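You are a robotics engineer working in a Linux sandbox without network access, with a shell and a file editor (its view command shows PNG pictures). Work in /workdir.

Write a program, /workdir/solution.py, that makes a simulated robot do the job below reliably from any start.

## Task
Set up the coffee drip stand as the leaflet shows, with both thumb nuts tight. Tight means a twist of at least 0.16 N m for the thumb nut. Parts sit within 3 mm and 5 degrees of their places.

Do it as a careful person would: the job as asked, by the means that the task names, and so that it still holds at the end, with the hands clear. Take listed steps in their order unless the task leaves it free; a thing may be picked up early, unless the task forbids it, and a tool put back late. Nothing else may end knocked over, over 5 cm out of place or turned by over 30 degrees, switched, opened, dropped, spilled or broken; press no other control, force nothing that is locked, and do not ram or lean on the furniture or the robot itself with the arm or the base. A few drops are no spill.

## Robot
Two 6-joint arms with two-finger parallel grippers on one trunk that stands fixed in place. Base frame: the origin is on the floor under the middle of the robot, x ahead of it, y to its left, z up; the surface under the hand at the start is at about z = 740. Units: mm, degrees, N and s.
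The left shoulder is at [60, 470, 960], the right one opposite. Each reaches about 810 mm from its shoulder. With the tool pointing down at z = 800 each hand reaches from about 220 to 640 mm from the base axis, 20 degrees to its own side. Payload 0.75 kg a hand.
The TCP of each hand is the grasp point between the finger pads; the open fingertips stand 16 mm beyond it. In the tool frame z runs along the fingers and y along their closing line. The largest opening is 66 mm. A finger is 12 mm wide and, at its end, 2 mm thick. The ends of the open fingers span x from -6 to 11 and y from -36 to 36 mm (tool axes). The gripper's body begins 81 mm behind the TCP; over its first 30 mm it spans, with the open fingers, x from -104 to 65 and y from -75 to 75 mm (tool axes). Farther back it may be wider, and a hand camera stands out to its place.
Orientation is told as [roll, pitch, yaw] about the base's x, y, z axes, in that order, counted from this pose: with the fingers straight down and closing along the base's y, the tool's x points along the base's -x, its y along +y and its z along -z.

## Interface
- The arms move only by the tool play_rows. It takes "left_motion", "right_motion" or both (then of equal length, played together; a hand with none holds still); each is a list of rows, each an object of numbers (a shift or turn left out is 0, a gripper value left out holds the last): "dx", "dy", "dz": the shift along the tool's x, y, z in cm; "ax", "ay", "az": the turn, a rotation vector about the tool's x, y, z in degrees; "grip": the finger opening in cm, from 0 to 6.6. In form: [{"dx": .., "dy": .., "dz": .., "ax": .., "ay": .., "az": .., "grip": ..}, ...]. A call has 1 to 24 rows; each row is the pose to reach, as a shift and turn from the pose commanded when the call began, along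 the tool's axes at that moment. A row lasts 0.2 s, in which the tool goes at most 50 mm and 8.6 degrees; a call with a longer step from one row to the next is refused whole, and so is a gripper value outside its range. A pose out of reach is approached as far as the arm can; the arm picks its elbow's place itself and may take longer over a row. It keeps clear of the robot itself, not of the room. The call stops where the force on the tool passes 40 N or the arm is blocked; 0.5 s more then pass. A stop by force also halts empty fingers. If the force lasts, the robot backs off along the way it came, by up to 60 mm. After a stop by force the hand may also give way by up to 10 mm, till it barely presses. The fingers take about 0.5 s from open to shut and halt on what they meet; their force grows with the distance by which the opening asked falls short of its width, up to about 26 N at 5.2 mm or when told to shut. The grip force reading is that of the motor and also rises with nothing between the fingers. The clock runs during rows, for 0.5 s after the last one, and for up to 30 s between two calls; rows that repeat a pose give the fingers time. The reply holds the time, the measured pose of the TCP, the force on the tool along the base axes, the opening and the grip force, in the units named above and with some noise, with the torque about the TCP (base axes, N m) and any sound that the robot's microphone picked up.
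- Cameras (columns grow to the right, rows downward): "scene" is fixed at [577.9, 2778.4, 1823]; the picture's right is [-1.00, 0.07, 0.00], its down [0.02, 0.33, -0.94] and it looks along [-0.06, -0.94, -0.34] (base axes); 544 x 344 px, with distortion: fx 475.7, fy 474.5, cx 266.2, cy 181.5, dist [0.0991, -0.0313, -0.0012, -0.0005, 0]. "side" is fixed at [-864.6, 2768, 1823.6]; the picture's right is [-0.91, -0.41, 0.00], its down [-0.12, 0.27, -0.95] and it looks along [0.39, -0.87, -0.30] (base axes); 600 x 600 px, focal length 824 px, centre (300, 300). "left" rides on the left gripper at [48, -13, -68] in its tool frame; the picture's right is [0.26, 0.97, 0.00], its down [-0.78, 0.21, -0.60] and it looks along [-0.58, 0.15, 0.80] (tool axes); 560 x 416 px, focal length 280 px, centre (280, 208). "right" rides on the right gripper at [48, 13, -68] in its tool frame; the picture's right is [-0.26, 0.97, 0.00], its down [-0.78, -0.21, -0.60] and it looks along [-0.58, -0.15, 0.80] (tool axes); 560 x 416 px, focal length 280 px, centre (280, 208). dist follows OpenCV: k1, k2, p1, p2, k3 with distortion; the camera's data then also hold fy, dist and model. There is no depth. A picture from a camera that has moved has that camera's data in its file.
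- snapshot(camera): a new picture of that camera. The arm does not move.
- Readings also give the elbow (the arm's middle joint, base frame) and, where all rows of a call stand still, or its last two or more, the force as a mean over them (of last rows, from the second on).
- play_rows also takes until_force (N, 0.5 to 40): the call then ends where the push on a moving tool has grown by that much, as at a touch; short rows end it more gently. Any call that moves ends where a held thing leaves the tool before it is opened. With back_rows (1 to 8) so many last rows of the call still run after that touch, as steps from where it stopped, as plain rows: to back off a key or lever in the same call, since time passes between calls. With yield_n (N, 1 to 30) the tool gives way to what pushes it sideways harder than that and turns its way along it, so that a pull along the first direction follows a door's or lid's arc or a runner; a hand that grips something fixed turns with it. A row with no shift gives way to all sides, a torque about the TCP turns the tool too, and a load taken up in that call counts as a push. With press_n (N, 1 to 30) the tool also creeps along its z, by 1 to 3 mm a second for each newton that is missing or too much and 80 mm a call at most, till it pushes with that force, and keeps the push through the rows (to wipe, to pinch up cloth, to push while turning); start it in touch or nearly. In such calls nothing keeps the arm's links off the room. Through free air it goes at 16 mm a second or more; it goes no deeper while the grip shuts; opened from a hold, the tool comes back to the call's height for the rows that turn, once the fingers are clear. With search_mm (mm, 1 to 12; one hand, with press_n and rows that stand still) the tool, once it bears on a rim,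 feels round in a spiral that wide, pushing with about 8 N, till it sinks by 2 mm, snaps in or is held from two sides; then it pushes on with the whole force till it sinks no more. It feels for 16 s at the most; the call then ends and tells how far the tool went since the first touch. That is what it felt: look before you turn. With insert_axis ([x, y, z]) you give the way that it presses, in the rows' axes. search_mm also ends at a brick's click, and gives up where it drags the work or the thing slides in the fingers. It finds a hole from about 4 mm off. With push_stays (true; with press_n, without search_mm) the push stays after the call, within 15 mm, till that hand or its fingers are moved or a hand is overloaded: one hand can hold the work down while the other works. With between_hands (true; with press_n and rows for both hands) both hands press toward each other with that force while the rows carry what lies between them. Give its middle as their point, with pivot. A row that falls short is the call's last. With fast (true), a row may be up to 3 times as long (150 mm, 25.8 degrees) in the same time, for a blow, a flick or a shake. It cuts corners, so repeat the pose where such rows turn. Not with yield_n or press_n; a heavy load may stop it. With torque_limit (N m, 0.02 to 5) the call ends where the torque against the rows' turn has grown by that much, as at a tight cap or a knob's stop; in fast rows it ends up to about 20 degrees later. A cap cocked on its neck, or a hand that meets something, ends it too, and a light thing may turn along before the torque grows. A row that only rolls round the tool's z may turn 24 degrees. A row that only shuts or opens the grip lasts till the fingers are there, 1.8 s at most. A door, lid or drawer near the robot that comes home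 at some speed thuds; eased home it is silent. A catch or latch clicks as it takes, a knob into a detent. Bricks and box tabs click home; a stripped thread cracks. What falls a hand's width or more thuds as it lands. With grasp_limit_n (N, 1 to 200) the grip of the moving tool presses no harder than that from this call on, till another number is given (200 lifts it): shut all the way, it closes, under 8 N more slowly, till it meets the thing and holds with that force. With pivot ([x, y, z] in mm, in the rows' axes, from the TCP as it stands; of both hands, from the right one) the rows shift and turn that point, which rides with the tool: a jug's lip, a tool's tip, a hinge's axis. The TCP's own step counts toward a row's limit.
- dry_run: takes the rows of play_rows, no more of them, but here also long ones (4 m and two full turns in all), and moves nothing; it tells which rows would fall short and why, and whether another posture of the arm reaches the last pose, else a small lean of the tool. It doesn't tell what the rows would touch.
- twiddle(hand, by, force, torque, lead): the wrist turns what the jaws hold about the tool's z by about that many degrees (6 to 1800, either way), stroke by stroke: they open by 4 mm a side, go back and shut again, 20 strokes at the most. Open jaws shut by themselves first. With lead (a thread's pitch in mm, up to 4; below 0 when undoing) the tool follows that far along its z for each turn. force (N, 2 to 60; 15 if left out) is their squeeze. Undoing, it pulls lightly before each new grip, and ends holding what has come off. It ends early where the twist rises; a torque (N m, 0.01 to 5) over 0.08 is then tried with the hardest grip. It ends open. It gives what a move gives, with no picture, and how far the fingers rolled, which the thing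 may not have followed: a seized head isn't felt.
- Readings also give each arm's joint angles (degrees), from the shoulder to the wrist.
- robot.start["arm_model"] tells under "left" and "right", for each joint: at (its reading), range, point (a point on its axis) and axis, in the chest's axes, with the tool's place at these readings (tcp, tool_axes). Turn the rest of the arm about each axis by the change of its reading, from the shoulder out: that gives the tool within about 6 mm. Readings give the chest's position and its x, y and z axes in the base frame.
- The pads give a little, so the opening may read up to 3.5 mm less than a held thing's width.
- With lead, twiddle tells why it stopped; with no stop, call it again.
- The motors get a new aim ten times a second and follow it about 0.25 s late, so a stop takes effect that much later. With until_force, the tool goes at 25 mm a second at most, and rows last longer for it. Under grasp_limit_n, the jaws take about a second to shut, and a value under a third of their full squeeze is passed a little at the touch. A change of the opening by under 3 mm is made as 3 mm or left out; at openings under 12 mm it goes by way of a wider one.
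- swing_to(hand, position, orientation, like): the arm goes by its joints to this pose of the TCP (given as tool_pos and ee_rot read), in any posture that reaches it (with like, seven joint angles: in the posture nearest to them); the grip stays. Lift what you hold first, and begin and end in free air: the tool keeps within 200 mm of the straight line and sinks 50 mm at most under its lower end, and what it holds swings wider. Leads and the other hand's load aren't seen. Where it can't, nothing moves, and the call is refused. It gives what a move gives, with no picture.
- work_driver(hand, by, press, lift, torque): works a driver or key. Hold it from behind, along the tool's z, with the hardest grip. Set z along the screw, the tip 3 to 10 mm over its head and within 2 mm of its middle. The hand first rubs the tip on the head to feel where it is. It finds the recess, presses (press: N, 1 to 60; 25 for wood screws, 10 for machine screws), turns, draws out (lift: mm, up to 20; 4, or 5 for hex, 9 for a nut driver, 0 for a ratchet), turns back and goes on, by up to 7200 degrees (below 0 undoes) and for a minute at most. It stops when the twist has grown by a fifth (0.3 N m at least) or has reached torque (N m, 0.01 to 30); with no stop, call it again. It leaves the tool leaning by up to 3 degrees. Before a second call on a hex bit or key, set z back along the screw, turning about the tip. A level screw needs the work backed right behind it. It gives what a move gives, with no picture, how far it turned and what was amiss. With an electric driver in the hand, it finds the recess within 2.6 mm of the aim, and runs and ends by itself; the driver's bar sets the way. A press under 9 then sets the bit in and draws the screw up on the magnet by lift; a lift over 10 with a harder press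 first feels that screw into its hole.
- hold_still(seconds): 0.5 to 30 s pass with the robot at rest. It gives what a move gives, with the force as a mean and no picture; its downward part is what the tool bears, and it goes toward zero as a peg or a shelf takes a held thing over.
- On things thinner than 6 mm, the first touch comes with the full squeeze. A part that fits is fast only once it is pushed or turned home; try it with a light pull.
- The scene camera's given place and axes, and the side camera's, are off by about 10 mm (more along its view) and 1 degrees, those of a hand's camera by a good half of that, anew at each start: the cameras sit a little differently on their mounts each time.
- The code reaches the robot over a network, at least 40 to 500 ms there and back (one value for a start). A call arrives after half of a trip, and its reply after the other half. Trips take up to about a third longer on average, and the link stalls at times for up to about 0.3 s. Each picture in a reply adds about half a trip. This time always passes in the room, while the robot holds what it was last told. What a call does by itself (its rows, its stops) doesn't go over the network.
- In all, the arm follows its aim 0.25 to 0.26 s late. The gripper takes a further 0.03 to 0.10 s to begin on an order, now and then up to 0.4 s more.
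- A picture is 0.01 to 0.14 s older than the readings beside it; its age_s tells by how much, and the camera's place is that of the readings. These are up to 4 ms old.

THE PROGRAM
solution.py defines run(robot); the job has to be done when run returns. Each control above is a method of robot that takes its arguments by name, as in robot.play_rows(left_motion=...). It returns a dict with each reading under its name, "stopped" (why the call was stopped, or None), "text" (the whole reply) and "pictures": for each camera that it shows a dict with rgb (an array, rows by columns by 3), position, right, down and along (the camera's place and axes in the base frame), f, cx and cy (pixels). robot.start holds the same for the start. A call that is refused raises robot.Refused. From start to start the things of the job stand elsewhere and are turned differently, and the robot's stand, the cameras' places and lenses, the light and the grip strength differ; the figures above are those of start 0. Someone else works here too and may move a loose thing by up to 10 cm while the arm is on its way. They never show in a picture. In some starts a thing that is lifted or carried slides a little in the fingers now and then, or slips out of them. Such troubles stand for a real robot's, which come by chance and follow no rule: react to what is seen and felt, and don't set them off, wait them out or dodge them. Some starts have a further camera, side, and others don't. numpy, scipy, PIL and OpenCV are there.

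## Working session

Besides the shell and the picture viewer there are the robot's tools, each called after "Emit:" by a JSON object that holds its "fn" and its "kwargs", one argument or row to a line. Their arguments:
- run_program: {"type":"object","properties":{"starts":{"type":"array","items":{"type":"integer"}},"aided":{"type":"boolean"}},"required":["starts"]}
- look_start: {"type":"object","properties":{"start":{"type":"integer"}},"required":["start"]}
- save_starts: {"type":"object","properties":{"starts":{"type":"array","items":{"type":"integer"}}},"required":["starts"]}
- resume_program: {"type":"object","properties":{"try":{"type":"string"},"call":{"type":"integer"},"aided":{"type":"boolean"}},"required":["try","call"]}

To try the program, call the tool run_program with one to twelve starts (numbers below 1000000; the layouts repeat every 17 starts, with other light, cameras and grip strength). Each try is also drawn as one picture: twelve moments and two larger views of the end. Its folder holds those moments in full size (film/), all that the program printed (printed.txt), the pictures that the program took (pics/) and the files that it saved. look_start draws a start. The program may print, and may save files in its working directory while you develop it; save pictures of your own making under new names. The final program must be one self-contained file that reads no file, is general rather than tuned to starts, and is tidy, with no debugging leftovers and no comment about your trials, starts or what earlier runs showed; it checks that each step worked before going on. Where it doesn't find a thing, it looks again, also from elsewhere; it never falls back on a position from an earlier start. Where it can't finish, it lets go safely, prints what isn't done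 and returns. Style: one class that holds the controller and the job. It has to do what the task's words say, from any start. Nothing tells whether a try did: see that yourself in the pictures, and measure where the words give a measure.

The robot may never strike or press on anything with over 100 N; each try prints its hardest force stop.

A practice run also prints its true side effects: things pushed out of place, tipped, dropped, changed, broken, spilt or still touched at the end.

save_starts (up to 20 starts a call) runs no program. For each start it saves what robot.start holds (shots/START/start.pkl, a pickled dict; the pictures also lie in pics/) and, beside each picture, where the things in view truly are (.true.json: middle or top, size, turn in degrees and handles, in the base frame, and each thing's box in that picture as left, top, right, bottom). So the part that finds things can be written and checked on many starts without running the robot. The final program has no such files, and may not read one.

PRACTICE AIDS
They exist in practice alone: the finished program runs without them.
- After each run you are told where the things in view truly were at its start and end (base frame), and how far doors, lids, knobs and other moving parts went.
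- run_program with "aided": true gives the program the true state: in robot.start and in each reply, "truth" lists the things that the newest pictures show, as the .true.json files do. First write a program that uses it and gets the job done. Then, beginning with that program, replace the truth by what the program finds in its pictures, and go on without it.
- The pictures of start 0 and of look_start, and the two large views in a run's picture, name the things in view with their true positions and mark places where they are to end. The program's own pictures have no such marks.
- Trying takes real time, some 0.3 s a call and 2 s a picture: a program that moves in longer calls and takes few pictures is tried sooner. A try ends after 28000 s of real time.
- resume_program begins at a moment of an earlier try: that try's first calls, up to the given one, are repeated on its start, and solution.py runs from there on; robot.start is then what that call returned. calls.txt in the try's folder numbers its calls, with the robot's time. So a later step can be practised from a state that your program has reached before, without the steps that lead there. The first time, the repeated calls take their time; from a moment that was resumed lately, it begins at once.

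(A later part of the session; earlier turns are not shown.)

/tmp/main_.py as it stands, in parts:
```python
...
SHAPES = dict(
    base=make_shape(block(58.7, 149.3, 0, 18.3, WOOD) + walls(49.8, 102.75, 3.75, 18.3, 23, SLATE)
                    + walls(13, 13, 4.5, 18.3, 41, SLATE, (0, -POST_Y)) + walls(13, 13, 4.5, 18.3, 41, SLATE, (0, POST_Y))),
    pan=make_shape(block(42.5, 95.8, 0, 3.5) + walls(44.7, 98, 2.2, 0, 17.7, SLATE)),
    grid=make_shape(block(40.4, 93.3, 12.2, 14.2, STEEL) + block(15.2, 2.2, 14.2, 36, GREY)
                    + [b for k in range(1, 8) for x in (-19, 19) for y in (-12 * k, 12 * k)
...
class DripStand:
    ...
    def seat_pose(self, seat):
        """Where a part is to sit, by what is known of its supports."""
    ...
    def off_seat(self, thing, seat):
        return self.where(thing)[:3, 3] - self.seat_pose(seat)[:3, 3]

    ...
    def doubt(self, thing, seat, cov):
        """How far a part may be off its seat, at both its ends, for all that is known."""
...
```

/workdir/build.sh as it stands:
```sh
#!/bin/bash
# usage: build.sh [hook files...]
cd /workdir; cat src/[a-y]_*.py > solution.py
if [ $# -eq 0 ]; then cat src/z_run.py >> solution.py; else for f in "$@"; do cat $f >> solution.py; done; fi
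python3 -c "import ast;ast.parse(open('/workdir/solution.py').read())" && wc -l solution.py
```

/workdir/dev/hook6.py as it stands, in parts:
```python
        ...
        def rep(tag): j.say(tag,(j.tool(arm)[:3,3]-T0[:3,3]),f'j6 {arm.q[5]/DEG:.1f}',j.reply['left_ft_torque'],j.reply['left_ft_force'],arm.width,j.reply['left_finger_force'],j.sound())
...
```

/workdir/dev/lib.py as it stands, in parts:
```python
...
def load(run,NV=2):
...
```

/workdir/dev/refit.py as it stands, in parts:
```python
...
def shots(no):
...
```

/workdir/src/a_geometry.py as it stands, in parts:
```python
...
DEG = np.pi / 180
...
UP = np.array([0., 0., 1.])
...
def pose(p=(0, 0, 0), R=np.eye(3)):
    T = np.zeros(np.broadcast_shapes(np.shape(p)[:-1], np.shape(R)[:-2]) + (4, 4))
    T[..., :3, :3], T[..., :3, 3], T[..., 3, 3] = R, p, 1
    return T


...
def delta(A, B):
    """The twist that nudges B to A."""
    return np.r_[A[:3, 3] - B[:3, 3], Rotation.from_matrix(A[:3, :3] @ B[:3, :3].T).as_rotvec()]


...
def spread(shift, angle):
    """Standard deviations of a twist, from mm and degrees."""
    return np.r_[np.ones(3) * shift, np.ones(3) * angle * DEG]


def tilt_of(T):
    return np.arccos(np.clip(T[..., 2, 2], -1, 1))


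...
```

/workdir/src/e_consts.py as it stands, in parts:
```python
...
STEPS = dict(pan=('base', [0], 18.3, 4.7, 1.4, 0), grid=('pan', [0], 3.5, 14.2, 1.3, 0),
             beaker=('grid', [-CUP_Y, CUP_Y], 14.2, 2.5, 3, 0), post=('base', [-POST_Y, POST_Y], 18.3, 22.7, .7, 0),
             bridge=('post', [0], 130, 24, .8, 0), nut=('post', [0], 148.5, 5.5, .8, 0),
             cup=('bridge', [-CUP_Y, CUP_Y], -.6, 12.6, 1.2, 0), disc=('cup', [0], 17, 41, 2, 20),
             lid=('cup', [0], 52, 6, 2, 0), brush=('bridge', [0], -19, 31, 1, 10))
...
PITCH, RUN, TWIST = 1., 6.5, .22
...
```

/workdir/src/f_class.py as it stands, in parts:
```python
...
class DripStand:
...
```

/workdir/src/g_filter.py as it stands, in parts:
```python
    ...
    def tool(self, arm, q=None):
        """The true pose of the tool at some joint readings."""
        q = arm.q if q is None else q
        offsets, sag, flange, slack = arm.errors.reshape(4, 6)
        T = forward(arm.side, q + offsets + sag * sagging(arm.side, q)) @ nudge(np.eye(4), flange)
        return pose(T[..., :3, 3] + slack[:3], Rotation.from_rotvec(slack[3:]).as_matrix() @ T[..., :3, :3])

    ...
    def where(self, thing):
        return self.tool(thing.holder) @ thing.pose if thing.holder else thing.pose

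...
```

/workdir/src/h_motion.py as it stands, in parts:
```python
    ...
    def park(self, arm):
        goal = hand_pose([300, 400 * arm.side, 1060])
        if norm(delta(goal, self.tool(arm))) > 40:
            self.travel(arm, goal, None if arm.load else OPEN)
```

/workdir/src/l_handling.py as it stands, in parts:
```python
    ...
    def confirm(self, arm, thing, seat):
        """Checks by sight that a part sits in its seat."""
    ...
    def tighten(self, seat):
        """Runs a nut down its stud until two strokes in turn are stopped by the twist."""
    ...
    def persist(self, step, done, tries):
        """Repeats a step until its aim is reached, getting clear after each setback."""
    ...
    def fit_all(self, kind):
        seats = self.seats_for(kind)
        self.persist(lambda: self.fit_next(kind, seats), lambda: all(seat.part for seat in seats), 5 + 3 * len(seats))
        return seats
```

```bash
cd /workdir && cat src/k_seats.py src/l_handling.py; cat dev/trace.py dev/t6.py dev/ed.py
```

```text
    # ------------------------------------------------------------ seats, and choosing grips for them

    def seats_for(self, kind):
        support, places, height, depth, room, drop = STEPS[kind]
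        groups = [self.parts(support)] if kind == 'bridge' else [[thing] for thing in self.parts(support)]
        return [Record(supports=group, place=np.array([0, along, height]), yaw=0, depth=depth, room=room, drop=drop, final=True, part=None)
                for group in groups for along in places]

    def free_spots(self, thing, count):
        """Seats on the board where a part can be put down, those that both arms reach best first."""
        x, y, yaw = self.dice.uniform([*BOARD[0], -np.pi], [*BOARD[1], np.pi], (2500, 3)).T
        W = pose(np.c_[x, y, 0 * x], turn(Z, yaw))
        rim = carry(W, thing.shape.points[::1 + len(thing.shape.points) // 80])
        inside = (np.abs(rim[..., :2] - BOARD.mean(0)) < BOARD[1] - BOARD.mean(0) - 4).all((1, 2))
        W, rim, yaw = self.board @ W[inside], carry(self.board, rim[inside]), yaw[inside]
        rim[..., Z] = np.maximum(rim[..., Z], BOARD_Z + 8)
        gap = gaps(self.obstacles(thing), rim, 8).min(1)
        reach = np.max([norm(W[:, :3, 3] - shoulder(side)) for side in (1, -1)], 0) + self.dice.uniform(0, 80, len(W))
        return [Record(supports=[self.base], place=carry(inv(self.base.pose), W[k, :3, 3]), yaw=yaw[k], depth=0, room=10, drop=0, final=False)
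                for k in reach.argsort() if gap[k] > 7][:count]

    def seat_pose(self, seat):
        """Where a part is to sit, by what is known of its supports."""
        entry = [carry(support.pose, seat.place + seat.depth * UP) for support in seat.supports]
        R = levelled(seat.supports[0].pose)[:3, :3] @ turn(Z, seat.yaw)
        if len(entry) == 2:
            x, y, _ = entry[1] - entry[0]
            R = turn(Z, np.arctan2(-x, y))
        return pose(np.mean(entry, 0) - seat.depth * UP, R)

    def off_seat(self, thing, seat):
        return self.where(thing)[:3, 3] - self.seat_pose(seat)[:3, 3]

    def drops(self, seat):
        """The heights over a seat at which its part may be let go, with their costs."""
        return [(drop, drop / 4) for drop in np.arange(0, seat.drop + 1, 5)]

    def put_costs(self, thing, seat):
        return np.min([self.grip_costs(thing, shifted(self.seat_pose(seat), drop * UP), 3.5).min(2) + cost
                       for drop, cost in self.drops(seat)], 0)[..., None]

    def take_costs(self, thing, W):
        return self.grip_costs(thing, W, 7) + GRIPS[thing.kind].cost[:, None]

    def best_grip(self, thing, costs, seat):
        grips, (a, g, s) = GRIPS[thing.kind], np.unravel_index(costs.argmin(), costs.shape)
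        return Record(cost=costs.min(), thing=thing, arm=self.arms[a], grip=grips.spins[s] @ grips.pose[g], width=grips.width[g], seat=seat)

    def plan(self, kind, seats):
        """The next move for a kind of part: into the hardest of its seats, or to a spot from which it can get there."""
        things = [thing for thing in self.parts(kind) if not thing.placed]
        if not things:
            raise RuntimeError('no %s was found' % kind)
        takes, puts = [self.take_costs(thing, thing.pose) for thing in things], [self.put_costs(things[0], seat) for seat in seats]
        costs = np.minimum([[(take + put).min() for put in puts] for take in takes], 20) + [1e-3 * min(put.min(), 20) for put in puts]
        i, j = max(zip(*linear_sum_assignment(costs)), key=lambda pair: costs[pair])
        thing, plan = things[i], self.best_grip(things[i], takes[i] + puts[j], seats[j])
        for k, spot in enumerate(self.free_spots(thing, 150) if plan.cost > 6 else []):
            there = self.take_costs(thing, self.seat_pose(spot))
            staged = self.best_grip(thing, takes[i] + there.min(2)[..., None] + (there + puts[j]).min() + 4, spot)
            plan = min(plan, staged, key=lambda choice: choice.cost)
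            if k > 20 and plan.cost < 6 + k / 5:
                break
        if not np.isfinite(plan.cost):
            raise RuntimeError('no grip takes the %s to its place' % kind)
        return plan

    # ------------------------------------------------------------ one hand watching the other

    def doubt(self, thing, seat, cov):
        """How far a part may be off its seat, at both its ends, for all that is known."""
        W, own, total = self.seat_pose(seat), self.sensitivity(thing), 0
        for end, support in zip((-1, 1), (seat.supports[0], seat.supports[-1])):
            offset = end * W[:3, Y] * thing.shape.high[Y] * (thing.shape.high[Y] > 50)
            A = lever(offset) @ own - lever(W[:3, 3] + seat.depth * UP + offset - support.pose[:3, 3]) @ self.sensitivity(support)
            total += np.diag(A @ cov @ A.T) @ [1, 1, .15, 200, 200, 0] / 4
        return np.sqrt(total)

    def foreseen_doubt(self, arm, q, thing, seat):
        """The doubt that would be left after a picture from these joint readings."""
        other, camera, bodies, cov = self.other(arm), self.tool(arm, q) @ arm.mount, self.bodies(), self.cov.copy()
        view = Record(lens=arm.lens, free=finger_free(arm.lens, arm.mount, OPEN))
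        cover_balls(view, camera, *arm_balls(other.side, self.tool(other), other.width)[:2])
        cov[arm.states[18:], arm.states[18:]] += ARM_ERRORS[18:] ** 2
        for k, shown in enumerate(self.things):
            wanted = shown.kind in ('base', 'bridge') or any(shown is part for part in (thing, *seat.supports))
            edges = visible_edges(view, camera, bodies, k) if wanted else Record(points=[])
            if len(edges.points) and edges.weights.sum() > 15:
                information = weigh(edge_slopes(arm.lens, camera, bodies[k][1], edges), .5 * edges.weights, 0)[0]
                A = self.sensitivity(shown) - self.tool_sensitivity(arm, q, bodies[k][1][:3, 3])
                cov = self.gain(cov, A, np.linalg.solve(np.eye(6) + information @ MODEL_ERROR, information))[1]
        return self.doubt(thing, seat, cov)

    def vantage(self, arm, thing, seat, seated):
        """A pose from which a free hand best sees a part and its seat, and the doubt that it would leave."""
        other, W = self.other(arm), self.seat_pose(seat)
        heading, lean, distance, along = self.dice.uniform([-150 * DEG, -20 * DEG, 130, -1], [150 * DEG, 65 * DEG, 300, 1], (1500, 4)).T
        T = viewing_pose(arm.mount, W[:3, 3] + (seat.depth + 10) * UP + np.outer(along, W[:3, Y]) * thing.shape.high[Y], distance, heading, lean)
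        cost = strain(self.joints_for(arm, T))
        T, cost = T[cost < 2], cost[cost < 2]
        cost += self.pose_cost(arm, T, OPEN, self.obstacles(), extra=20)
        centres, radii, _ = arm_balls(arm.side, T, OPEN)
        for at in (self.tool(other), seated, backed(seated, 70)):
            cost += crowding((ball_gaps(centres, arm_balls(other.side, at, other.width, other.load)) - radii).min(1) / 45)
        T, cost = T[cost < 2][:40], cost[cost < 2][:40]
        doubts = np.array([self.foreseen_doubt(arm, q, thing, seat) for q in self.joints_for(arm, T)])
        return min(zip(T, doubts, doubts * (1 + .08 * cost)), key=lambda choice: choice[2], default=(None, np.inf))[:2]

    def watch(self, arm, thing, seat, seated, enough):
        """Looks at a part and its seat with a free hand until little doubt is left or no more can be learnt."""
        for _ in range(2):
            doubt = self.doubt(thing, seat, self.cov)
            T, left = self.vantage(arm, thing, seat, seated) if doubt > enough else (None, np.inf)
            if left > .8 * doubt:
                break
            self.travel(arm, T, OPEN)
            self.look(arm, thing)

    # ------------------------------------------------------------ taking and putting

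    def reach_for(self, arm, thing, grip, width, room):
        """Brings the open fingers round a part, looking at it on the way."""
        self.park(self.other(arm))
        self.travel(arm, self.standoff(arm, thing.pose @ grip, opened(width, room)), opened(width, room))
        for way in (22, 0):
            if not thing.placed:
                self.loosen(thing, spread(.5, 1))
            quality = self.look(arm, thing)
            if quality is not None and quality < GOOD_FIT - .08 * min(self.setbacks, 2) - .1 * (way == 0) and not thing.placed:
                self.forget(thing)
                raise RuntimeError('the %s is not where it was' % thing.kind)
            T = thing.pose @ grip
            if not np.isfinite(self.holding_costs(arm, thing, T[None], width, room)[0]):
                raise RuntimeError('the grip on the %s is blocked' % thing.kind)
            self.settle(arm, backed(T, way), 3 if way else 1)

    def holds(self, arm, width):
        return max(width - 6, 1) < arm.width < width + 4

    def take(self, plan):
        arm, thing = plan.arm, plan.thing
        self.reach_for(arm, thing, plan.grip, plan.width, 7)
        self.set_grip(arm, 0)
        if not self.holds(arm, plan.width):
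            self.loosen(thing, spread(3, 4))
            raise RuntimeError('the fingers missed the %s' % thing.kind)
        self.hand_over(thing, arm)
        self.loosen(thing, spread([.7, 2, .7], 2))
        thing.width = arm.width
        self.move(arm, shifted(self.tool(arm), rise_of(thing.kind) * UP), 8)

    def check_load(self, arm):
        """Makes sure that the load is still in the fingers, and sees how it sits there."""
        if not self.holds(arm, arm.load.width):
            raise RuntimeError('the %s slipped' % arm.load.kind)
        self.look(arm, arm.load)

    def way_in(self, arm, seat):
        """The cost of seating the load as it is held, the turn of its symmetry for that, and the height for letting go."""
        thing, spins = arm.load, GRIPS[arm.load.kind].spins
        choices = [(cost + more, turned_by, drop) for drop, more in self.drops(seat) for cost, turned_by in
                   zip(self.holding_costs(arm, thing, shifted(self.seat_pose(seat), drop * UP) @ spins @ inv(thing.pose), arm.width, 3.5), spins)]
        return min(choices, key=lambda choice: choice[0])

    def put(self, arm, seat):
        """Seats the load, lets go and checks the result."""
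        thing, helper = arm.load, self.other(arm)
        self.check_load(arm)

        def goal(height):
            return shifted(self.seat_pose(seat) @ turned_by, height * UP) @ inv(thing.pose)

        for attempt in range(3):
            cost, turned_by, drop = self.way_in(arm, seat)
            if not np.isfinite(cost):
                raise RuntimeError('the %s cannot be seated as it is held' % thing.kind)
            if norm(delta(goal(seat.depth + 15), self.tool(arm)) / spread(40, 15)) > 1:
                self.park(helper)
                self.travel(arm, goal(seat.depth + 28))
            self.settle(arm, goal(seat.depth + 15), 4)
            self.check_load(arm)
            self.watch(helper, thing, seat, goal(drop), max(.35, seat.room / 4))
            if np.isfinite(self.holding_costs(arm, thing, goal(drop)[None], arm.width, 3.5)[0]):
                self.settle(arm, goal(seat.depth + 5), max(.8, seat.room / 2))
                if self.work_in(arm, seat, goal, drop):
                    break
            self.move(arm, shifted(self.tool(arm), (seat.depth + 15 - self.off_seat(thing, seat)[Z]) * UP), 8, free=False)
            self.loosen(thing, spread(1.5, 2))
            self.stir(1.5)
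        else:
            raise RuntimeError('the %s does not go in' % thing.kind)
        if 1.1 < seat.room < 5:
            self.settle(arm, shifted(goal(drop), self.evening_out(seat)), .9, free=False)
        self.release(arm, seat, drop)
        if seat.final:
            self.confirm(arm, thing, seat)

    def evening_out(self, seat):
        """A shift within a seat that halves how far the seat is off its place over the base."""
        x, y, _ = carry(inv(self.base.pose), self.seat_pose(seat)[:3, 3])
        return self.base.pose[:3, :2] @ np.clip(np.array([-x, CUP_Y * round(y / CUP_Y) - y]) / 2, -seat.room / 2, seat.room / 2)

    def rub(self, arm, goal, radius):
        """Presses toward a tool pose, going round it in a level circle on the way."""
        if radius:
            angles = np.linspace(0, 3 * np.pi, 19)
            circle = radius * np.minimum(1, np.minimum(angles, angles[::-1]) / 1.5)[:, None] * turn(Z, angles)[:, :, X]
            self.drive(arm, self.joints_for(arm, shifted(goal, np.r_[circle + UP, [0 * UP]])), free=False)
            self.stir(.15 * radius)
        else:
            self.move(arm, goal, 4, free=False)

    def work_in(self, arm, seat, goal, floor):
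        """Lowers the load into its seat. Where it is held up, it is rubbed round in growing circles."""
        radius, aside, height = 0, np.zeros(3), self.off_seat(arm.load, seat)[Z]
        while radius < 5:
            before = min(height, seat.depth)
            self.rub(arm, shifted(goal(max(before - 8, floor - 2.5)), aside), radius)
            off = self.off_seat(arm.load, seat)
            height = off[Z]
            if height < floor + max(1.3, seat.depth / 12) + 3 * (floor > 0 or not seat.final):
                return True
            if height < seat.depth - 3:
                aside = (off - np.clip(off, -seat.room, seat.room)) * [1, 1, 0]
            radius = 0 if height < before - 2.5 else radius + 1.5
        return False

    def release(self, arm, seat, drop):
        """Lets go of the load, which should come to rest upright in its seat, and draws back."""
        thing, width = arm.load, opened(arm.width, 4)
        self.set_grip(arm, width)
        self.hand_over(thing, None)
        self.loosen(thing, spread([.5 + drop / 10, .5 + drop / 10, 3 + drop], [2, 2, .5]))
        rest = shifted(levelled(thing.pose), -self.off_seat(thing, seat)[Z] * UP)
        self.pin(thing, rest, spread([1e3, 1e3, .6], [.6, .6, 1e3]), seat.supports[0])
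        self.move(arm, self.standoff(arm, self.tool(arm), width), 12)

    def confirm(self, arm, thing, seat):
        """Checks by sight that a part sits in its seat."""
        quality = self.look(arm, thing) or 0
        if quality < CLEAR_FIT:
            quality = max(quality, self.look(self.other(arm), thing) or 0)
        if quality < GOOD_FIT:
            self.loosen(thing, spread(1, 1))
            self.park(arm)
            self.watch(arm, thing, seat, self.tool(self.other(arm)), 0)
            quality = max(quality, self.look(arm, thing) or 0)
        if quality < .25:
            self.forget(thing)
            raise RuntimeError('the %s is not in its seat' % thing.kind)
        off = self.off_seat(thing, seat)
        if norm(off[:2]) > 2.6 or abs(off[Z]) > 2.4 or tilt_of(thing.pose) > 4 * DEG:
            raise RuntimeError('the %s sits askew' % thing.kind)
        thing.placed, seat.part = True, thing
        self.pin(thing, shifted(levelled(thing.pose), -off), spread([seat.room, seat.room, .6], [.6, .6, 1e3]), seat.supports[0])

    # ------------------------------------------------------------ screwing

    def strokes_for(self, nut, seat):
        """The arm that turns a nut best, and its grips on the nut from the start of a stroke to its end."""
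        grips, lengths = GRIPS['nut'], np.arange(1, 11)
        costs = self.grip_costs(nut, self.seat_pose(seat), 6) + grips.cost[:, None]
        worst = np.maximum.accumulate([np.roll(costs, k, -1) for k in (0, *lengths)])[1:] + (40 / lengths)[:, None, None, None]
        if not np.isfinite(worst.min()):
            raise RuntimeError('no hand can turn the nut')
        k, a, g, s = np.unravel_index(worst.argmin(), worst.shape)
        return self.arms[a], spin((s - np.arange(2 * lengths[k] + 1) / 2) * 2 * np.pi / len(grips.spins)) @ grips.pose[g]

    def stroke(self, arm, seat, grips):
        """Turns the nut once and goes back with open fingers. Gives the angle and whether the twist stopped it."""
        nut, width = seat.part, GRIPS['nut'].width[0]
        axis = pose(nut.pose[:3, 3], self.seat_pose(seat)[:3, :3])
        self.settle(arm, axis @ grips[0], 1.6)
        self.set_grip(arm, 0)
        if not self.holds(arm, width):
            raise RuntimeError('the fingers missed the nut')
        start = self.tool(arm)
        ran = self.drive(arm, self.joints_for(arm, shifted(axis, -1.5 * UP) @ grips[1:]), free=False, torque_limit=TWIST)
        angle = -delta(self.tool(arm), start)[5]
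        self.set_grip(arm, opened(width, 6))
        nut.pose = shifted(nut.pose, -UP * min(PITCH * angle / (2 * np.pi), max(self.off_seat(nut, seat)[Z], 0)))
        self.loosen(nut, spread([.1, .1, .2], 0))
        passed = np.argmin(norm((axis @ grips)[:, :3, Y] - self.tool(arm)[:3, Y]))
        self.drive(arm, self.joints_for(arm, axis @ grips[passed::-1]))
        return angle, not ran

    def tighten(self, seat):
        """Runs a nut down its stud until two strokes in turn are stopped by the twist."""
        nut, turned, stops = seat.part, 0, 0
        arm, grips = self.strokes_for(nut, seat)
        grips_on_nut = inv(pose(R=nut.pose[:3, :3])) @ pose(R=self.seat_pose(seat)[:3, :3]) @ grips[0]
        self.reach_for(arm, nut, grips_on_nut, GRIPS['nut'].width[0], 6)
        while stops < 2:
            angle, stopped = self.stroke(arm, seat, grips)
            turned, stops = turned + angle, (stops + 1) * stopped
            if turned > 2 * np.pi * (RUN + 3) / PITCH:
                raise RuntimeError('the nut does not tighten')
        self.move(arm, self.standoff(arm, self.tool(arm), arm.width), 12)
        self.stir(1.5)
        self.confirm(arm, nut, seat)

    # ------------------------------------------------------------ the job

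    def recover(self):
        """After a setback: gets the hands clear, and puts down or gives up for lost what they held."""
        for arm in self.arms:
            if arm.load and not self.holds(arm, arm.load.width):
                self.forget(arm.load)
            if arm.load:
                self.set_down(arm)
            else:
                self.set_grip(arm, opened(arm.width, 5))
                if self.pose_cost(arm, self.tool(arm)[None], arm.width, self.obstacles(), extra=10)[0] > 1:
                    self.move(arm, self.standoff(arm, self.tool(arm), arm.width), 12)

    def set_down(self, arm):
        spots = self.free_spots(arm.load, 60)
        self.put(arm, min(spots, key=lambda spot: self.way_in(arm, spot)[0]))

    def persist(self, step, done, tries):
        """Repeats a step until its aim is reached, getting clear after each setback."""
        self.setbacks, trouble = 0, None
        for _ in range(tries):
            if done():
                return
            try:
                if trouble:
                    self.recover()
                trouble = None
                step()
            except (RuntimeError, self.robot.Refused) as error:
                self.setbacks, trouble = self.setbacks + 1, error
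                self.report(error)
        if not done():
            raise RuntimeError(trouble)

    def report(self, trouble):
        print('setback:', trouble)

    def fit_next(self, kind, seats):
        self.seek(kind)
        plan = self.plan(kind, [seat for seat in seats if not seat.part])
        self.take(plan)
        self.put(plan.arm, plan.seat)

    def fit_all(self, kind):
        seats = self.seats_for(kind)
        self.persist(lambda: self.fit_next(kind, seats), lambda: all(seat.part for seat in seats), 5 + 3 * len(seats))
        return seats


import pickle, time, traceback
np.set_printoptions(precision=1,suppress=True,linewidth=200)
class Traced(DripStand):
    """dev only: logs what the program does"""
    def __init__(s,robot):
        class R:
            start=robot.start; Refused=robot.Refused
            def __getattr__(r,n):
                def f(**kw):
                    s.calls+=1; rep=getattr(robot,n)(**kw); s.last=(n,kw); s.t=rep.get('t',s.t)
                    if 'truth' in rep and n=='snapshot': s.truth=rep['truth']
                    s.raw.append((n,kw,{k:v for k,v in rep.items() if k!='pictures'}))
                    if rep.get('stopped') or 'out of reach' in rep['text']: s.say('  STOP',rep.get('stopped'),rep['text'][:160].replace('\n',' '))
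                    return rep
                return f
        if len(robot.start.get('pictures',{}))<2:
            R.start=dict(robot.hold_still(seconds=.5),pictures={n:robot.snapshot(camera=n)['pictures'][n] for n in('left','right')})
        s.calls=0; s.t=0; s.raw=[]; s.shots=[]; s.out=open('log.txt','w'); s.truth=None; s.t0=time.process_time()
        super().__init__(R())
    def say(s,*a): print(f'{s.calls:4d} {s.t:5.0f}',*a,file=s.out,flush=True)
    def snap(s,arm):
        v=super().snap(arm); v.call=s.calls; return v
    def look(s,arm,*a,**k):
        v=super().look(arm,*a,**k); s.keep(v); return v
    def keep(s,v):
        F=getattr(v,'fits',{})
        s.shots.append(dict(call=v.call,arm=v.arm.name,camera=v.camera,mount=v.arm.mount,width=v.width,other=v.other_arm,lens=(v.lens.focal,v.lens.centre),things=[(t.kind,s.where(t),F[id(t)].quality if id(t) in F else None) for t in s.things],truth=s.truth))
        txt=' '.join(f"{'*' if t.holder else ''}{t.kind[:4]}:{F[id(t)].quality:.2f}/{F[id(t)].count:.0f}" for t in s.things if id(t) in F and (t.holder or t is s.base or t is s.focus or (s.seat and any(t is u for u in s.seat.supports))))
        s.say('  look',v.arm.name[0],txt, *[f'| hand {a.load.kind} {delta(a.load.pose,s.held0[a.name])/spread(1,1)}' for a in s.arms if a.load], s.miss())
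    seat=None; focus=None; held0={}
    def miss(s):
        for a in s.arms:
            if a.load and s.seat is not None:
                W=s.seat_pose(s.seat); T=s.where(a.load); A=s.sensitivity(a.load)-np.mean([lever(T[:3,3]-u.pose[:3,3])@s.sensitivity(u) for u in s.seat.supports],0)
                return f'| off {T[:3,3]-W[:3,3]} tilt {tilt_of(T)/DEG:.1f} sd {s.doubt(a.load,s.seat,s.cov):.2f}'
        return ''
    def hand_over(s,thing,holder):
        super().hand_over(thing,holder)
        if holder: s.held0[holder.name]=thing.pose
    def settle(s,arm,goal,*a,**k):
        c=s.calls; r=super().settle(arm,goal,*a,**k); s.say('  settle',s.calls-c,(delta(s.tool(arm),goal)/spread(1,1))[:3]); return r
    def set_grip(s,arm,width,**k):
        T=s.tool(arm); r=super().set_grip(arm,width,**k); s.say(f'  grip {width:.0f} -> {arm.width:.1f} f{s.reply[arm.name+"_finger_force"]} moved',delta(s.tool(arm),T)[:3]); return r
    def take(s,thing,plan):
        s.focus=thing; T=s.where(thing)@plan.grip; s.say('TAKE',thing.kind,plan.arm.name,f'cost {plan.cost:.1f} at',s.where(thing)[:3,3],'grip',(plan.grip@[0,0,10,1])[:3],f'lean {180-tilt_of(T)/DEG:.0f} heading {np.arctan2(-T[0,1],T[1,1])/DEG:.0f}'); return super().take(thing,plan)
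    def put(s,arm,seat,*a,**k):
        s.seat=seat; s.say('PUT',seat.kind,arm.name,s.seat_pose(seat)[:3,3]); thing=arm.load
        try: return super().put(arm,seat,*a,**k)
        finally:
            s.seat=None; s.say('  end off',s.where(thing)[:3,3]-s.seat_pose(seat)[:3,3],f'tilt {tilt_of(s.where(thing))/DEG:.1f}')
    def vantage(s,arm,seat,seated):
        t=time.process_time(); T,d=super().vantage(arm,seat,seated); s.say(f'  vantage {s.doubt(s.other(arm).load,seat,s.cov):.2f}->{d:.2f} cpu {time.process_time()-t:.1f}',None if T is None else T[:3,3]); return T,d
    def rub(s,arm,goal,radius,*a,**k):
        r=super().rub(arm,goal,radius,*a,**k); s.say(f'  rub {radius}',(delta(s.tool(arm),goal)/spread(1,1)),'F',s.reply[arm.name+'_ft_force'],s.miss(),s.sound()); return r
    def sound(s): return [l for l in s.reply['text'].split('\n') if not l.startswith(('left','right','chest','t:'))] or ''
    def dump(s):
        s.say(f'cpu {time.process_time()-s.t0:.0f}')
        pickle.dump(dict(shots=s.shots,raw=s.raw),open('trace.pkl','wb'))
    def state(s,name):
        d=dict(things=[{k:(v.name if k=='holder' and v else v) for k,v in vars(t).items() if k!='shape'} for t in s.things],cov=s.cov,arms=[{k:v for k,v in vars(a).items() if k not in('load','lens')} for a in s.arms],calls=s.calls)
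        pickle.dump(d,open(name+'.pkl','wb')); s.say('STATE',name)
    def restore(s,d):
        s.things=[Record(**t,shape=SHAPES[t['kind']]) for t in d['things']]; s.cov=d['cov']; s.base=s.things[0]
        for a,b in zip(s.arms,d['arms']): vars(a).update(b)
        for t in s.things:
            if t.holder: t.holder=s.arms[t.holder=='right']; t.holder.load=t; s.held0[t.holder.name]=t.pose
exec(open('/workdir/dev/lib.py').read())
def fake(s):
    L=pickle.load(open(f'/workdir/runs/008_start17/log.pkl','rb'))
    class R: start=L[0][2]
    j=DripStand(R); j.base=j.add_thing('base',pose([*BASES[s],748]),spread(1,1)); j.board=j.base.pose
    for t in layout(s):
        T=true_pose(t); c=np.array(t['centre'],float)
        if t['tilt']:
            r=c[:2]-BASES[s]-BOARD.mean(0); over=np.abs(r)-(BOARD[1]-BOARD.mean(0)); k=over.argmax(); out=np.eye(3)[k]*np.sign(r[k])
            R_=Rotation.from_rotvec(np.cross(UP,out)*t['tilt']*DEG).as_matrix()@T[:3,:3]; T=pose(c-R_[:,2]*SHAPES[t['kind']].high[2]/2,R_)
        j.add_thing(t['kind'],T,spread(1,1))
        if t['kind'] in HOLDERS: j.add_thing(HOLDERS[t['kind']],T,spread(1,1))
    for a in j.arms: a.q=j.joints_for(a,hand_pose([300,400*a.side,1060]))
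    return j
if __name__=='__main__':
  for s in [int(a) for a in sys.argv[1:]] or range(17):
    j=fake(s); t0=time.time(); out=[]
    for kind in STEPS:
        seats=j.seats_for(kind)
        for _ in range(6):
            if all(x.part for x in seats): break
            try: p=j.plan(kind,[x for x in seats if not x.part])
            except RuntimeError as e:
                out.append('!!'+kind+str(e)[:8]); t=[t for t in j.parts(kind) if not t.placed]
                for a,x in zip(t,[x for x in seats if not x.part]): a.pose=j.seat_pose(x); a.placed=True; x.part=a
                break
            t=p.thing; out.append(f"{kind[:4]}{p.arm.name[0].upper()}{p.cost:.0f}/{180-tilt_of(p.grip)/DEG:.0f}"+('' if p.seat.final else '>'))
            t.pose=j.seat_pose(p.seat)
            if p.seat.final: t.placed=True; p.seat.part=t
        if kind=='nut':
            for x in seats:
                if x.part:
                    x.place=x.place-RUN*UP
                    try: a,g=j.strokes_for(x.part,x); out.append(f'[{a.name[0]}{(len(g)-1)*7.5:.0f}/{180-tilt_of(g[0])/DEG:.0f}]')
                    except RuntimeError: out.append('!!screw')
    print(s,f'{time.time()-t0:.0f}s',*out,flush=True)
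import glob
def sub(old,new,count=1):
    hits=[f for f in glob.glob('/workdir/src/*.py') if old in open(f).read()]
    assert len(hits)==1,(len(hits),old[:80])
    s=open(hits[0]).read(); assert count==0 or s.count(old)==count,(s.count(old),old[:80]); open(hits[0],'w').write(s.replace(old,new))
def redef(name,new):
    """replace a function or method by name"""
    import re
    for f in glob.glob('/workdir/src/*.py'):
        s=open(f).read(); m=re.search(r'^( *)def '+name+r'\(',s,re.M)
        if m:
            ind=len(m.group(1)); e=re.compile(r'\n\n*(?= {0,%d}\S)'%ind).search(s,m.end()); end=e.start() if e else len(s.rstrip('\n'))
            open(f,'w').write(s[:m.start()]+new.strip('\n')+s[end:] if new else s[:m.start()]+s[end:].lstrip('\n')); return
    raise KeyError(name)
```

```bash
cd /workdir && cat >> src/l_handling.py <<'EOF'
    def do_step(self, kind):
        seats = self.fit_all(kind)
        for seat in seats if kind == 'nut' else []:
            seat.place, seat.tight = seat.place - RUN * UP, False
            self.persist(lambda: self.tighten(seat), lambda: seat.tight, 5)

    def let_go(self):
        """Leaves both hands empty and clear of the work, as far as that can be done."""
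        for step in (self.recover, self.recover, *(lambda arm=arm: self.park(arm) for arm in self.arms)):
            try:
                step()
            except (RuntimeError, self.robot.Refused) as error:
                self.report(error)

    def assemble(self):
        left = list(STEPS)
        try:
            self.persist(self.survey, lambda: len(self.things) > 1, 3)
            while left:
                self.do_step(left[0])
                left.pop(0)
        except RuntimeError as error:
            print('Not done: %s. The reason: %s.' % (', '.join(left), error))
        self.let_go()


EOF
python3 - <<'EOF'
import re
s=open('/workdir/src/l_handling.py').read()
s=s.replace("        return seats\n\n\n    def do_step","        return seats\n\n    def do_step")
s=s.replace("        self.confirm(arm, nut, seat)\n\n    # ---","        self.confirm(arm, nut, seat)\n        seat.tight = True\n\n    # ---")
open('/workdir/src/l_handling.py','w').write(s)
EOF
cat > src/z_run.py <<'EOF'
def run(robot):
    DripStand(robot).assemble()
EOF
cat > dev/trace.py <<'EOF'
import pickle, time, traceback
np.set_printoptions(precision=1,suppress=True,linewidth=200)
class Traced(DripStand):
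    """dev only: logs what the program does"""
    def __init__(s,robot):
        class R:
            start=robot.start; Refused=robot.Refused
            def __getattr__(r,n):
                def f(**kw):
                    s.calls+=1
                    try: rep=getattr(robot,n)(**kw)
                    except robot.Refused as e:
                        s.say('  REFUSED',n,e); raise
                    s.last=(n,kw); s.t=rep.get('t',s.t)
                    if 'truth' in rep and n=='snapshot': s.truth=rep['truth']
                    s.raw.append((n,kw,{k:v for k,v in rep.items() if k!='pictures'}))
                    if rep.get('stopped') or 'out of reach' in rep['text']: s.say('  STOP',rep.get('stopped'),'|',rep['text'][:120].replace('\n',' '))
                    snd=[l for l in rep['text'].split('\n') if 'sound' in l.lower() or 'thud' in l or 'heard' in l]
                    if snd: s.say('  SOUND',snd)
                    return rep
                return f
        if len(robot.start.get('pictures',{}))<2:
            R.start=dict(robot.hold_still(seconds=.5),pictures={n:robot.snapshot(camera=n)['pictures'][n] for n in('left','right')})
        s.calls=0; s.t=0; s.raw=[]; s.shots=[]; s.out=open('log.txt','w'); s.truth=None; s.t0=time.process_time(); s.troubles=[]; s.w0=time.time()
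        super().__init__(R())
    def say(s,*a): print(f'{s.calls:4d} {s.t:5.0f}',*a,file=s.out,flush=True)
    def snap(s,arm):
        v=super().snap(arm); v.call=s.calls; return v
    def absorb(s,v,only=None,suspect=None):
        F=super().absorb(v,only,suspect)
        if only is None:
            s.shots.append(dict(call=v.call,arm=v.arm.name,camera=v.camera,mount=v.arm.mount,width=v.width,other=v.other_arm,lens=(v.lens.focal,v.lens.centre),things=[(t.kind,s.where(t),F.get(id(t))) for t in s.things],truth=s.truth))
            txt=' '.join(f"{'*' if t.holder else '?' if t is suspect else ''}{t.kind[:4]}:{F[id(t)]:.2f}" for t in s.things if id(t) in F and (t.holder or t is s.base or t is suspect or (s.seat and any(t is u for u in s.seat.supports))))
            s.say('  look',v.arm.name[0],txt, *[f'| hand {a.load.kind} {delta(a.load.pose,s.held0[a.name])/spread(1,1)}' for a in s.arms if a.load], s.miss())
        return F
    seat=None; held0={}
    def follow(s,view,thing,quality):
        T=s.where(thing); r=super().follow(view,thing,quality)
        if r: s.say('  FOLLOWED',thing.kind,f'{quality:.2f}',delta(s.where(thing),T)/spread(1,1))
        return r
    def miss(s):
        for a in s.arms:
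            if a.load and s.seat is not None:
                return f'| off {s.off_seat(a.load,s.seat)} tilt {tilt_of(s.where(a.load))/DEG:.1f} sd {s.doubt(a.load,s.seat,s.cov):.2f}'
        return ''
    def hand_over(s,thing,holder):
        super().hand_over(thing,holder)
        if holder: s.held0[holder.name]=thing.pose
    def settle(s,arm,goal,*a,**k):
        c=s.calls; r=super().settle(arm,goal,*a,**k); s.say('  settle',s.calls-c,(delta(s.tool(arm),goal)/spread(1,1))[:3]); return r
    def set_grip(s,arm,width,**k):
        T=s.tool(arm); r=super().set_grip(arm,width,**k); s.say(f'  grip {width:.0f} -> {arm.width:.1f} f{s.reply[arm.name+"_finger_force"]} moved',delta(s.tool(arm),T)[:3]); return r
    def plan(s,kind,seats):
        t=time.process_time(); r=super().plan(kind,seats); s.say(f'  plan cpu {time.process_time()-t:.1f}'); return r
    def take(s,plan):
        thing=plan.thing; T=s.where(thing)@plan.grip; s.say('TAKE',thing.kind,plan.arm.name,f'cost {plan.cost:.1f} at',s.where(thing)[:3,3],f'tilt {tilt_of(thing.pose)/DEG:.0f} grip',(plan.grip@[0,0,10,1])[:3],f'lean {180-tilt_of(T)/DEG:.0f} heading {np.arctan2(-T[0,1],T[1,1])/DEG:.0f}'); return super().take(plan)
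    def put(s,arm,seat,*a,**k):
        s.seat=seat; thing=arm.load; s.say('PUT',thing.kind,arm.name,s.seat_pose(seat)[:3,3],'' if seat.final else 'STAGED')
        try: return super().put(arm,seat,*a,**k)
        finally:
            s.seat=None; s.say('  end off',s.off_seat(thing,seat),f'tilt {tilt_of(s.where(thing))/DEG:.1f}')
    def vantage(s,arm,thing,seat,seated):
        t=time.process_time(); T,d=super().vantage(arm,thing,seat,seated); s.say(f'  vantage {s.doubt(thing,seat,s.cov):.2f}->{d:.2f} cpu {time.process_time()-t:.1f}',None if T is None else T[:3,3]); return T,d
    def rub(s,arm,goal,radius,*a,**k):
        r=super().rub(arm,goal,radius,*a,**k); s.say(f'  rub {radius}',(delta(s.tool(arm),goal)/spread(1,1)),'F',s.reply[arm.name+'_ft_force'],s.miss()); return r
    def stroke(s,arm,seat,*a,**k):
        r=super().stroke(arm,seat,*a,**k); s.say('  STROKE',np.round(r[0]/DEG),r[1:],s.off_seat(seat.part,seat)); return r
    def report(s,trouble):
        s.say('SETBACK',repr(trouble)); s.troubles.append(f'{s.calls}:{trouble}')
    def forget(s,thing):
        s.say('  FORGET',thing.kind); return super().forget(thing)
    def adopt(s,kind,fits,views):
        r=super().adopt(kind,fits,views)
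        for t,f in zip(r,fits): s.say('  adopt',kind,f'{f.quality:.2f}',t.pose[:3,3],f'tilt {tilt_of(t.pose)/DEG:.0f}')
        return r
    def do_step(s,kind):
        s.state(kind); s.dump(); return super().do_step(kind)
    def dump(s):
        s.say(f'cpu {time.process_time()-s.t0:.0f} wall {time.time()-s.w0:.0f}')
        pickle.dump(dict(shots=s.shots,raw=s.raw),open('trace.pkl','wb'))
    def state(s,name):
        d=dict(things=[{k:(v.name if k=='holder' and v else v) for k,v in vars(t).items() if k!='shape'} for t in s.things],cov=s.cov,board=s.board,arms=[{k:v for k,v in vars(a).items() if k not in('load','lens')} for a in s.arms],calls=s.calls)
        pickle.dump(d,open('before_'+name+'.pkl','wb')); s.say('STATE',name)
    def restore(s,d):
        s.things=[Record(**t,shape=SHAPES[t['kind']]) for t in d['things']]; s.cov=d['cov']; s.base=s.things[0]; s.board=d['board']
        for a,b in zip(s.arms,d['arms']): vars(a).update(b)
        for t in s.things:
            if t.holder: t.holder=s.arms[t.holder=='right']; t.holder.load=t; s.held0[t.holder.name]=t.pose
EOF
cat > dev/full.py <<'EOF'
def run(robot):
    j=Traced(robot)
    try: j.assemble()
    except Exception: j.say(traceback.format_exc()); print('CRASH',traceback.format_exc()[-300:])
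    j.state('end'); j.dump(); print(f'{j.calls} calls {j.t:.0f}s', *j.troubles[:12],sep='; ')
EOF
./build.sh dev/trace.py dev/full.py; cat dev/show.py; cat dev/lib.py; ls runs; cat runs/013_start37/log.txt | tail -60
```

```text
1734 solution.py
"""usage: show.py run call [call...] [-k zoom] [-c x0,y0,x1,y1] [-raw]"""
exec(open('/workdir/dev/lib.py').read())
a=sys.argv[1:]; raw='-raw' in a; a=[x for x in a if x!='-raw']
def opt(n,d):
    if n in a: i=a.index(n); v=a[i+1]; del a[i:i+2]; return v
    return d
k=int(opt('-k',1)); box=[int(x) for x in opt('-c','0,0,560,416').split(',')]; cols=int(opt('-n',3))
run=glob.glob(f'/workdir/runs/{a[0]}*')[0]; S={s['call']:s for s in pickle.load(open(run+'/trace.pkl','rb'))['shots']}; ims=[]
RAW=pickle.load(open(run+'/trace.pkl','rb'))['raw']; C=[k+1 for k,r in enumerate(RAW) if r[0]=='snapshot']
PIC=dict(zip(C[::-1],sorted(glob.glob(run+'/pics/*.png'),key=lambda f:-int(os.path.basename(f).split('_')[0]))))
for c in map(int,a[1:]):
    f=PIC[c]; v=develop(np.array(Image.open(f).convert('RGB')))
    if c in S and not raw:
        s=S[c]; v.lens=Record(focal=s['lens'][0],centre=s["lens"][1],size=(416,560)); v.camera=s['camera']; v.free=finger_free(v.lens,s['mount'],s["width"])
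        if s.get('other') is not None: cover_balls(v,v.camera,*s['other'][:2])
        B=[(SHAPES[t[0]],t[1]) for t in s['things']]; im=overlay(Record(things=B,bodies=lambda:B),v,k=k)
    else: im=cv2.resize(shown(v.image),None,fx=k,fy=k,interpolation=cv2.INTER_CUBIC)
    im=np.ascontiguousarray(im[box[1]*k:box[3]*k,box[0]*k:box[2]*k]); cv2.putText(im,str(c),(4,14),0,.5,(255,0,0),2); ims.append(im)
sheet(ims,min(cols,len(ims)))
import pickle,time,glob,sys,json,os
for f in sorted(glob.glob('/workdir/src/[a-y]_*.py')): SRC=globals().get('SRC','')+open(f).read()
open('/tmp/main_.py','w').write(SRC); exec(compile(SRC,'/tmp/main_.py','exec'))
from PIL import Image
np.set_printoptions(precision=2,suppress=True,linewidth=200)
def sheet(ims,cols,name='a',scale=1):
    H,W=ims[0].shape[:2]; rows=(len(ims)+cols-1)//cols; S=np.zeros((H*rows,W*cols,3),np.uint8)
    for k,im in enumerate(ims): S[k//cols*H:k//cols*H+H,k%cols*W:k%cols*W+W]=im
    Image.fromarray(cv2.resize(S,None,fx=scale,fy=scale,interpolation=cv2.INTER_AREA) if scale!=1 else S).save(f'/workdir/v/{name}.png')
def shown(image): return np.uint8(255*np.clip(image/1.1,0,1)**.7)
KIND={'drip pan':'pan','drip grid':'grid','stand bridge':'bridge','coffee brush':'brush','coffee beaker':'beaker','filter cup':'cup','press disc':'disc','filter lid':'lid','stand post':'post','thumb nut':'nut'}
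BASES={**{s:(510,-35) for s in range(17)},0:(460,15),3:(460,15),1:(560,15),12:(560,15),16:(560,15),2:(560,-35),4:(510,-85),6:(610,-35),11:(510,-135)}
def layout(s):
    T={}
    for f in glob.glob(f'/workdir/shots/{s%17}/pics/000_*.true.json'):
        L=json.load(open(f)); L=L.get('things',L) if isinstance(L,dict) else L
        for t in L:
            if t['name'] in KIND: T[(KIND[t['name']],tuple(t['centre']))]=t
    return [dict(t,kind=k) for (k,c),t in sorted(T.items())]
def nominal(side): return pose([47.4,-12.3*side,-67.8],Rotation.from_euler('ZXZ',[-90-14.83*side,36.64,180],True).as_matrix())
LENS=Record(focal=279.8,centre=np.array([279.5,207.5]))
def load(run,NV=2):
    L=pickle.load(open(f'/workdir/runs/{run}/log.pkl','rb'))
    class R: start=L[0][2]
    j=DripStand(R); views=[]
    for n,kw,rep in L[1:]:
        if n=='snapshot':
            R.snapshot=lambda camera:rep; R.hold_still=lambda seconds:j.reply; v=j.snap(j.arms[kw['camera']=='right']); v.truth=rep.get('truth'); views.append(v)
        elif 'left_tool_pos' in rep: j.note(rep)
    for a in j.arms:
        V=[v for v in views if v.arm is a][:NV]
        a.mount,q=fit_mount(V,a.mount); a.mq=q
    return j,views
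def overlay(j,v,fits=None,k=1,camera=None):
    im=cv2.resize(shown(v.image),None,fx=k,fy=k,interpolation=cv2.INTER_CUBIC); B=j.bodies(); C=v.camera if camera is None else camera
    for i,t in enumerate(j.things):
        e=visible_edges(v,C,B,i)
        if len(e.points)<6: continue
        u=project(v.lens,C,carry(B[i][1],e.points))[0]; off,w,_=measure_edges(v,C,B[i][1],e,1.5)
        for a,o,ww in zip(u,off,w): cv2.circle(im,tuple(int(x) for x in((a+.5)*k-.5)*8),4*k//2+2,(0,255,0) if ww>0 and abs(o)<1 else (255,0,255),-1,cv2.LINE_AA,3)
    return im
def true_pose(t):
    h=SHAPES[t['kind']].high[2]/2; return pose([*t['centre'][:2],t['centre'][2]-h],turn(Z,(t['yaw']+90)*DEG))
def crop(j,v,point,half=45,k=4,raw=False):
    u=project(v.lens,v.camera,np.array([point],float))[0][0].round().astype(int)
    im=cv2.resize(shown(v.image),None,fx=k,fy=k,interpolation=cv2.INTER_CUBIC) if raw else overlay(j,v,k=k)
    im=np.pad(im,((half*k,)*2,(half*k,)*2,(0,0))); u=np.clip(u,0,[559,415])*k
    return im[u[1]:u[1]+2*half*k,u[0]:u[0]+2*half*k]
def truth_map(s,run=None):
    j,V=load(run or f'008_start{s}')
    j.add_thing('base',pose([*BASES[s%17],748]),spread([1,1,.1],[.02,.02,.1]))
    for t in layout(s):
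        if not t['tilt']:
            T=true_pose(t); T[2,3]=756 if t['kind']=='bridge' else 748
            j.add_thing(t['kind'],T,spread([.3,.3,.05],[.05,.05,.3]))
            if t['kind'] in('post','brush'): j.add_thing(dict(post='holder',brush='stand')[t['kind']],T,spread([.3,.3,.05],[.05,.05,.3]))
    for v in V+V: j.absorb(v)
    return j,V
002_start4
003_start3
004_start15
004_start2
004_start3
005_start7
006_start2
006_start3
007_start6
008_start17
008_start21
008_start22
008_start23
008_start28
008_start29
008_start31
008_start33
009_start37
010_start37
011_start37
012_start37
013_start37
014_start37
015_start37
016_start37
 199   338   settle 2 [-0.2 -0.3  1. ]
 200   340   rub 0 [ 0.8 -1.3  6.4 -0.4 -0.4  0. ] F [-8.9, 10.0, -1.5] | off [ 1.7 -2.1 22.1] tilt 0.6 sd 0.34 
 201   345   rub 1.5 [ 0.3  0.4 -5.   0.2  0.   0.1] F [3.5, -3.9, -2.7] | off [ 0.2  0.8 10. ] tilt 0.2 sd 0.34 
 202   347   rub 0 [-0.2 -0.2 -2.1 -0.1 -0.2  0.1] F [2.8, -4.1, -2.3] | off [0.4 0.5 0.9] tilt 0.2 sd 0.34 
 204   348   look r *post:0.69/36 cup:0.88/40 | hand post [ 0.1 -0.3 -0.8  0.2 -0.2  0.1] | off [0.2 0.4 1. ] tilt 0.2 sd 0.94
 205   349   grip 24 -> 24.0 f0.2 moved [-0.3 -0.1 -0.2]
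 208   352   look l post:0.72/42 
 210   354   look r post:0.75/56 cup:0.90/39 
 210   354   end off [0.  0.2 0.4] tilt 0.0
 210   354 TAKE post left cost 0.1 at [382.6 418.2 747.9] grip [ 0.5  0.  80. ] lean 0 heading -90
 215   368   look l post:0.62/57 holder:0.27/33 
 216   371   settle 1 [-0.7 -0.3 -1.5]
 218   372   look l lid:0.89/96 post:0.72/70 holder:0.42/46 holder:0.35/36 
 220   375   settle 2 [ 0.2 -0.2  0.2]
 221   376   grip 0 -> 15.2 f32.9 moved [ 0.  0. -0.]
 224   379   look l lid:0.90/93 *post:0.53/35 holder:0.38/46 holder:0.10/34 | hand post [-0.  -0.2 -0.2  0.2  0.5  0.1] 
 224   379 PUT post left [466.  147.5 766.2]
 227   387   settle 1 [-0.8 -0.9 -0.4]
 229   388   look l grid:0.74/165 beaker:0.37/76 *post:0.42/31 | hand post [ 0.1 -0.1 -0.2  0.1  0.5 -0.1] | off [-1.7 -1.3 36.1] tilt 0.3 sd 0.72
 229   388   vantage 0.72->0.53 cpu 0.6 [435.3  24.1 929.6]
 232   395   look r base:0.59/42 grid:0.56/51 beaker:0.63/168 beaker:0.49/15 *post:0.78/38 | hand post [-0.3 -0.1 -0.4  0.2  0.2  0.5] | off [-0.6 -2.1 37. ] tilt 0.3 sd 0.48
 232   395   vantage 0.48->0.37 cpu 0.6 [361.3 132.6 858.6]
 236   406   look r pan:0.64/33 grid:0.62/312 beaker:0.52/77 *post:0.91/85 | hand post [-0.6  0.3 -0.6 -0.  -0.  -0.8] | off [-0.4 -1.9 37.9] tilt 0.5 sd 0.36
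 239   410   settle 3 [ 0.2  0.2 -0.8]
 240   411   rub 0 [ 0.3 -0.1  0.5  0.1  0.1 -0.1] F [-4.8, 4.7, -2.7] | off [ 0.1  0.1 16.2] tilt 0.2 sd 0.36 
 241   413   rub 0 [-0.3 -0.   0.   0.1 -0.1 -0. ] F [-2.6, 3.4, -2.6] | off [-0.   0.2  9.2] tilt 0.2 sd 0.36 
 242   414   rub 0 [ 0.1  0.   1.3  0.  -0.1  0.1] F [-4.5, 3.5, -3.0] | off [0.2 0.3 3.5] tilt 0.1 sd 0.36 
 243   416   rub 0 [ 0.5 -0.5  3.1 -0.   0.1  0.2] F [-6.5, 4.7, -2.4] | off [ 0.6 -0.2  0.1] tilt 0.1 sd 0.36 
 245   417   look r pan:0.60/33 grid:0.64/310 beaker:0.56/78 *post:0.89/68 | hand post [-0.6  0.3 -0.2 -0.   0.2 -2.3] | off [ 0.6 -0.2 -0.1] tilt 0.3 sd 0.83
 246   418   grip 24 -> 24.0 f0.1 moved [ 0.2 -0.1  0.1]
 249   422   look l beaker:0.65/131 post:0.63/44 
 251   423   look r pan:0.63/33 grid:0.63/309 beaker:0.55/78 post:0.82/124 
 251   423   end off [ 0.1 -0.2 -0.9] tilt 0.1
 251   423 STATE post
 251   423 TAKE bridge left cost 0.4 at [323.3  17.  755.6] grip [-0.  -2.4  2.6] lean 22 heading -90
 257   439   look l base:0.33/80 bridge:0.71/252 grid:0.63/45 
 258   441   settle 1 [-0.8  1.   2. ]
 260   442   look l base:0.60/58 bridge:0.84/182 
 261   444   settle 1 [-0.4  0.6  0.2]
 262   446   grip 0 -> 57.6 f32.7 moved [-0.   0.1  0. ]
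 265   448   look l base:0.55/42 *bridge:0.72/164 | hand bridge [ 0.1 -0.4 -0.1  0.2 -0.3 -0.1] 
 265   448 PUT bridge left [466.3  17.3 895.9]
 267   454   settle 1 [-1.1  1.  -4.2]
 269   455   look l *bridge:0.77/165 pan:0.67/14 grid:0.74/157 beaker:0.20/29 | hand bridge [-0.1 -0.4  0.   0.2 -0.3 -0.1] | off [-0.5  0.9 33.3] tilt 0.5 sd 0.87
 269   455   vantage 0.87->0.60 cpu 0.7 [ 328.   -45.4 1062.2]
 272   462   look r *bridge:0.69/244 | hand bridge [-0.  -0.4 -0.   0.3 -0.3 -0.1] | off [-0.2  0.9 34.9] tilt 0.4 sd 0.60
 272   462   vantage 0.60->0.54 cpu 0.7 [ 328.5  -46.8 1071.8]
 273   464   settle 1 [-0.1 -0.3  1.1]
 274   466   rub 0 [-0.1  0.3  2.8 -0.  -0.2 -0.1] F [3.6, -2.7, -0.6] | off [-0.   0.3 19.8] tilt 0.2 sd 0.60 
 275   467   rub 0 [ 0.1  0.5  2.2 -0.  -0.2  0. ] F [2.3, -3.1, -0.3] | off [ 0.1  0.7 15. ] tilt 0.2 sd 0.60 
 276   468   rub 0 [-0.5  0.7  1.1  0.1 -0.2  0.1] F [-3.7, 3.5, -4.2] | off [-0.3  1.4  9.1] tilt 0.2 sd 0.60 
 277   470   rub 0 [-1.   0.4  1.5 -0.   0.  -0.1] F [-2.8, 2.3, -3.1] | off [-1.3  1.8  3.6] tilt 0.0 sd 0.60 
 278   471   rub 0 [ 0.5 -0.2  3.4 -0.2 -0.2 -0. ] F [6.4, -6.6, 1.3] | off [-0.8  1.5  0.4] tilt 0.3 sd 0.60 
 280   472   look r *bridge:0.66/207 | hand bridge [-0.  -0.3  0.1  0.  -0.2 -0.3] | off [-0.7  1.4  0.3] tilt 0.4 sd 0.88
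 281   473   grip 66 -> 66.0 f0.0 moved [-0.  0. -0.]
 284   476   look l bridge:0.81/247 grid:0.83/42 beaker:0.17/24 
 286   478   look r  
 286   478   end off [-0.6  1.   0.4] tilt 0.1
 286   478 STATE bridge
 286   478 cpu 36
```

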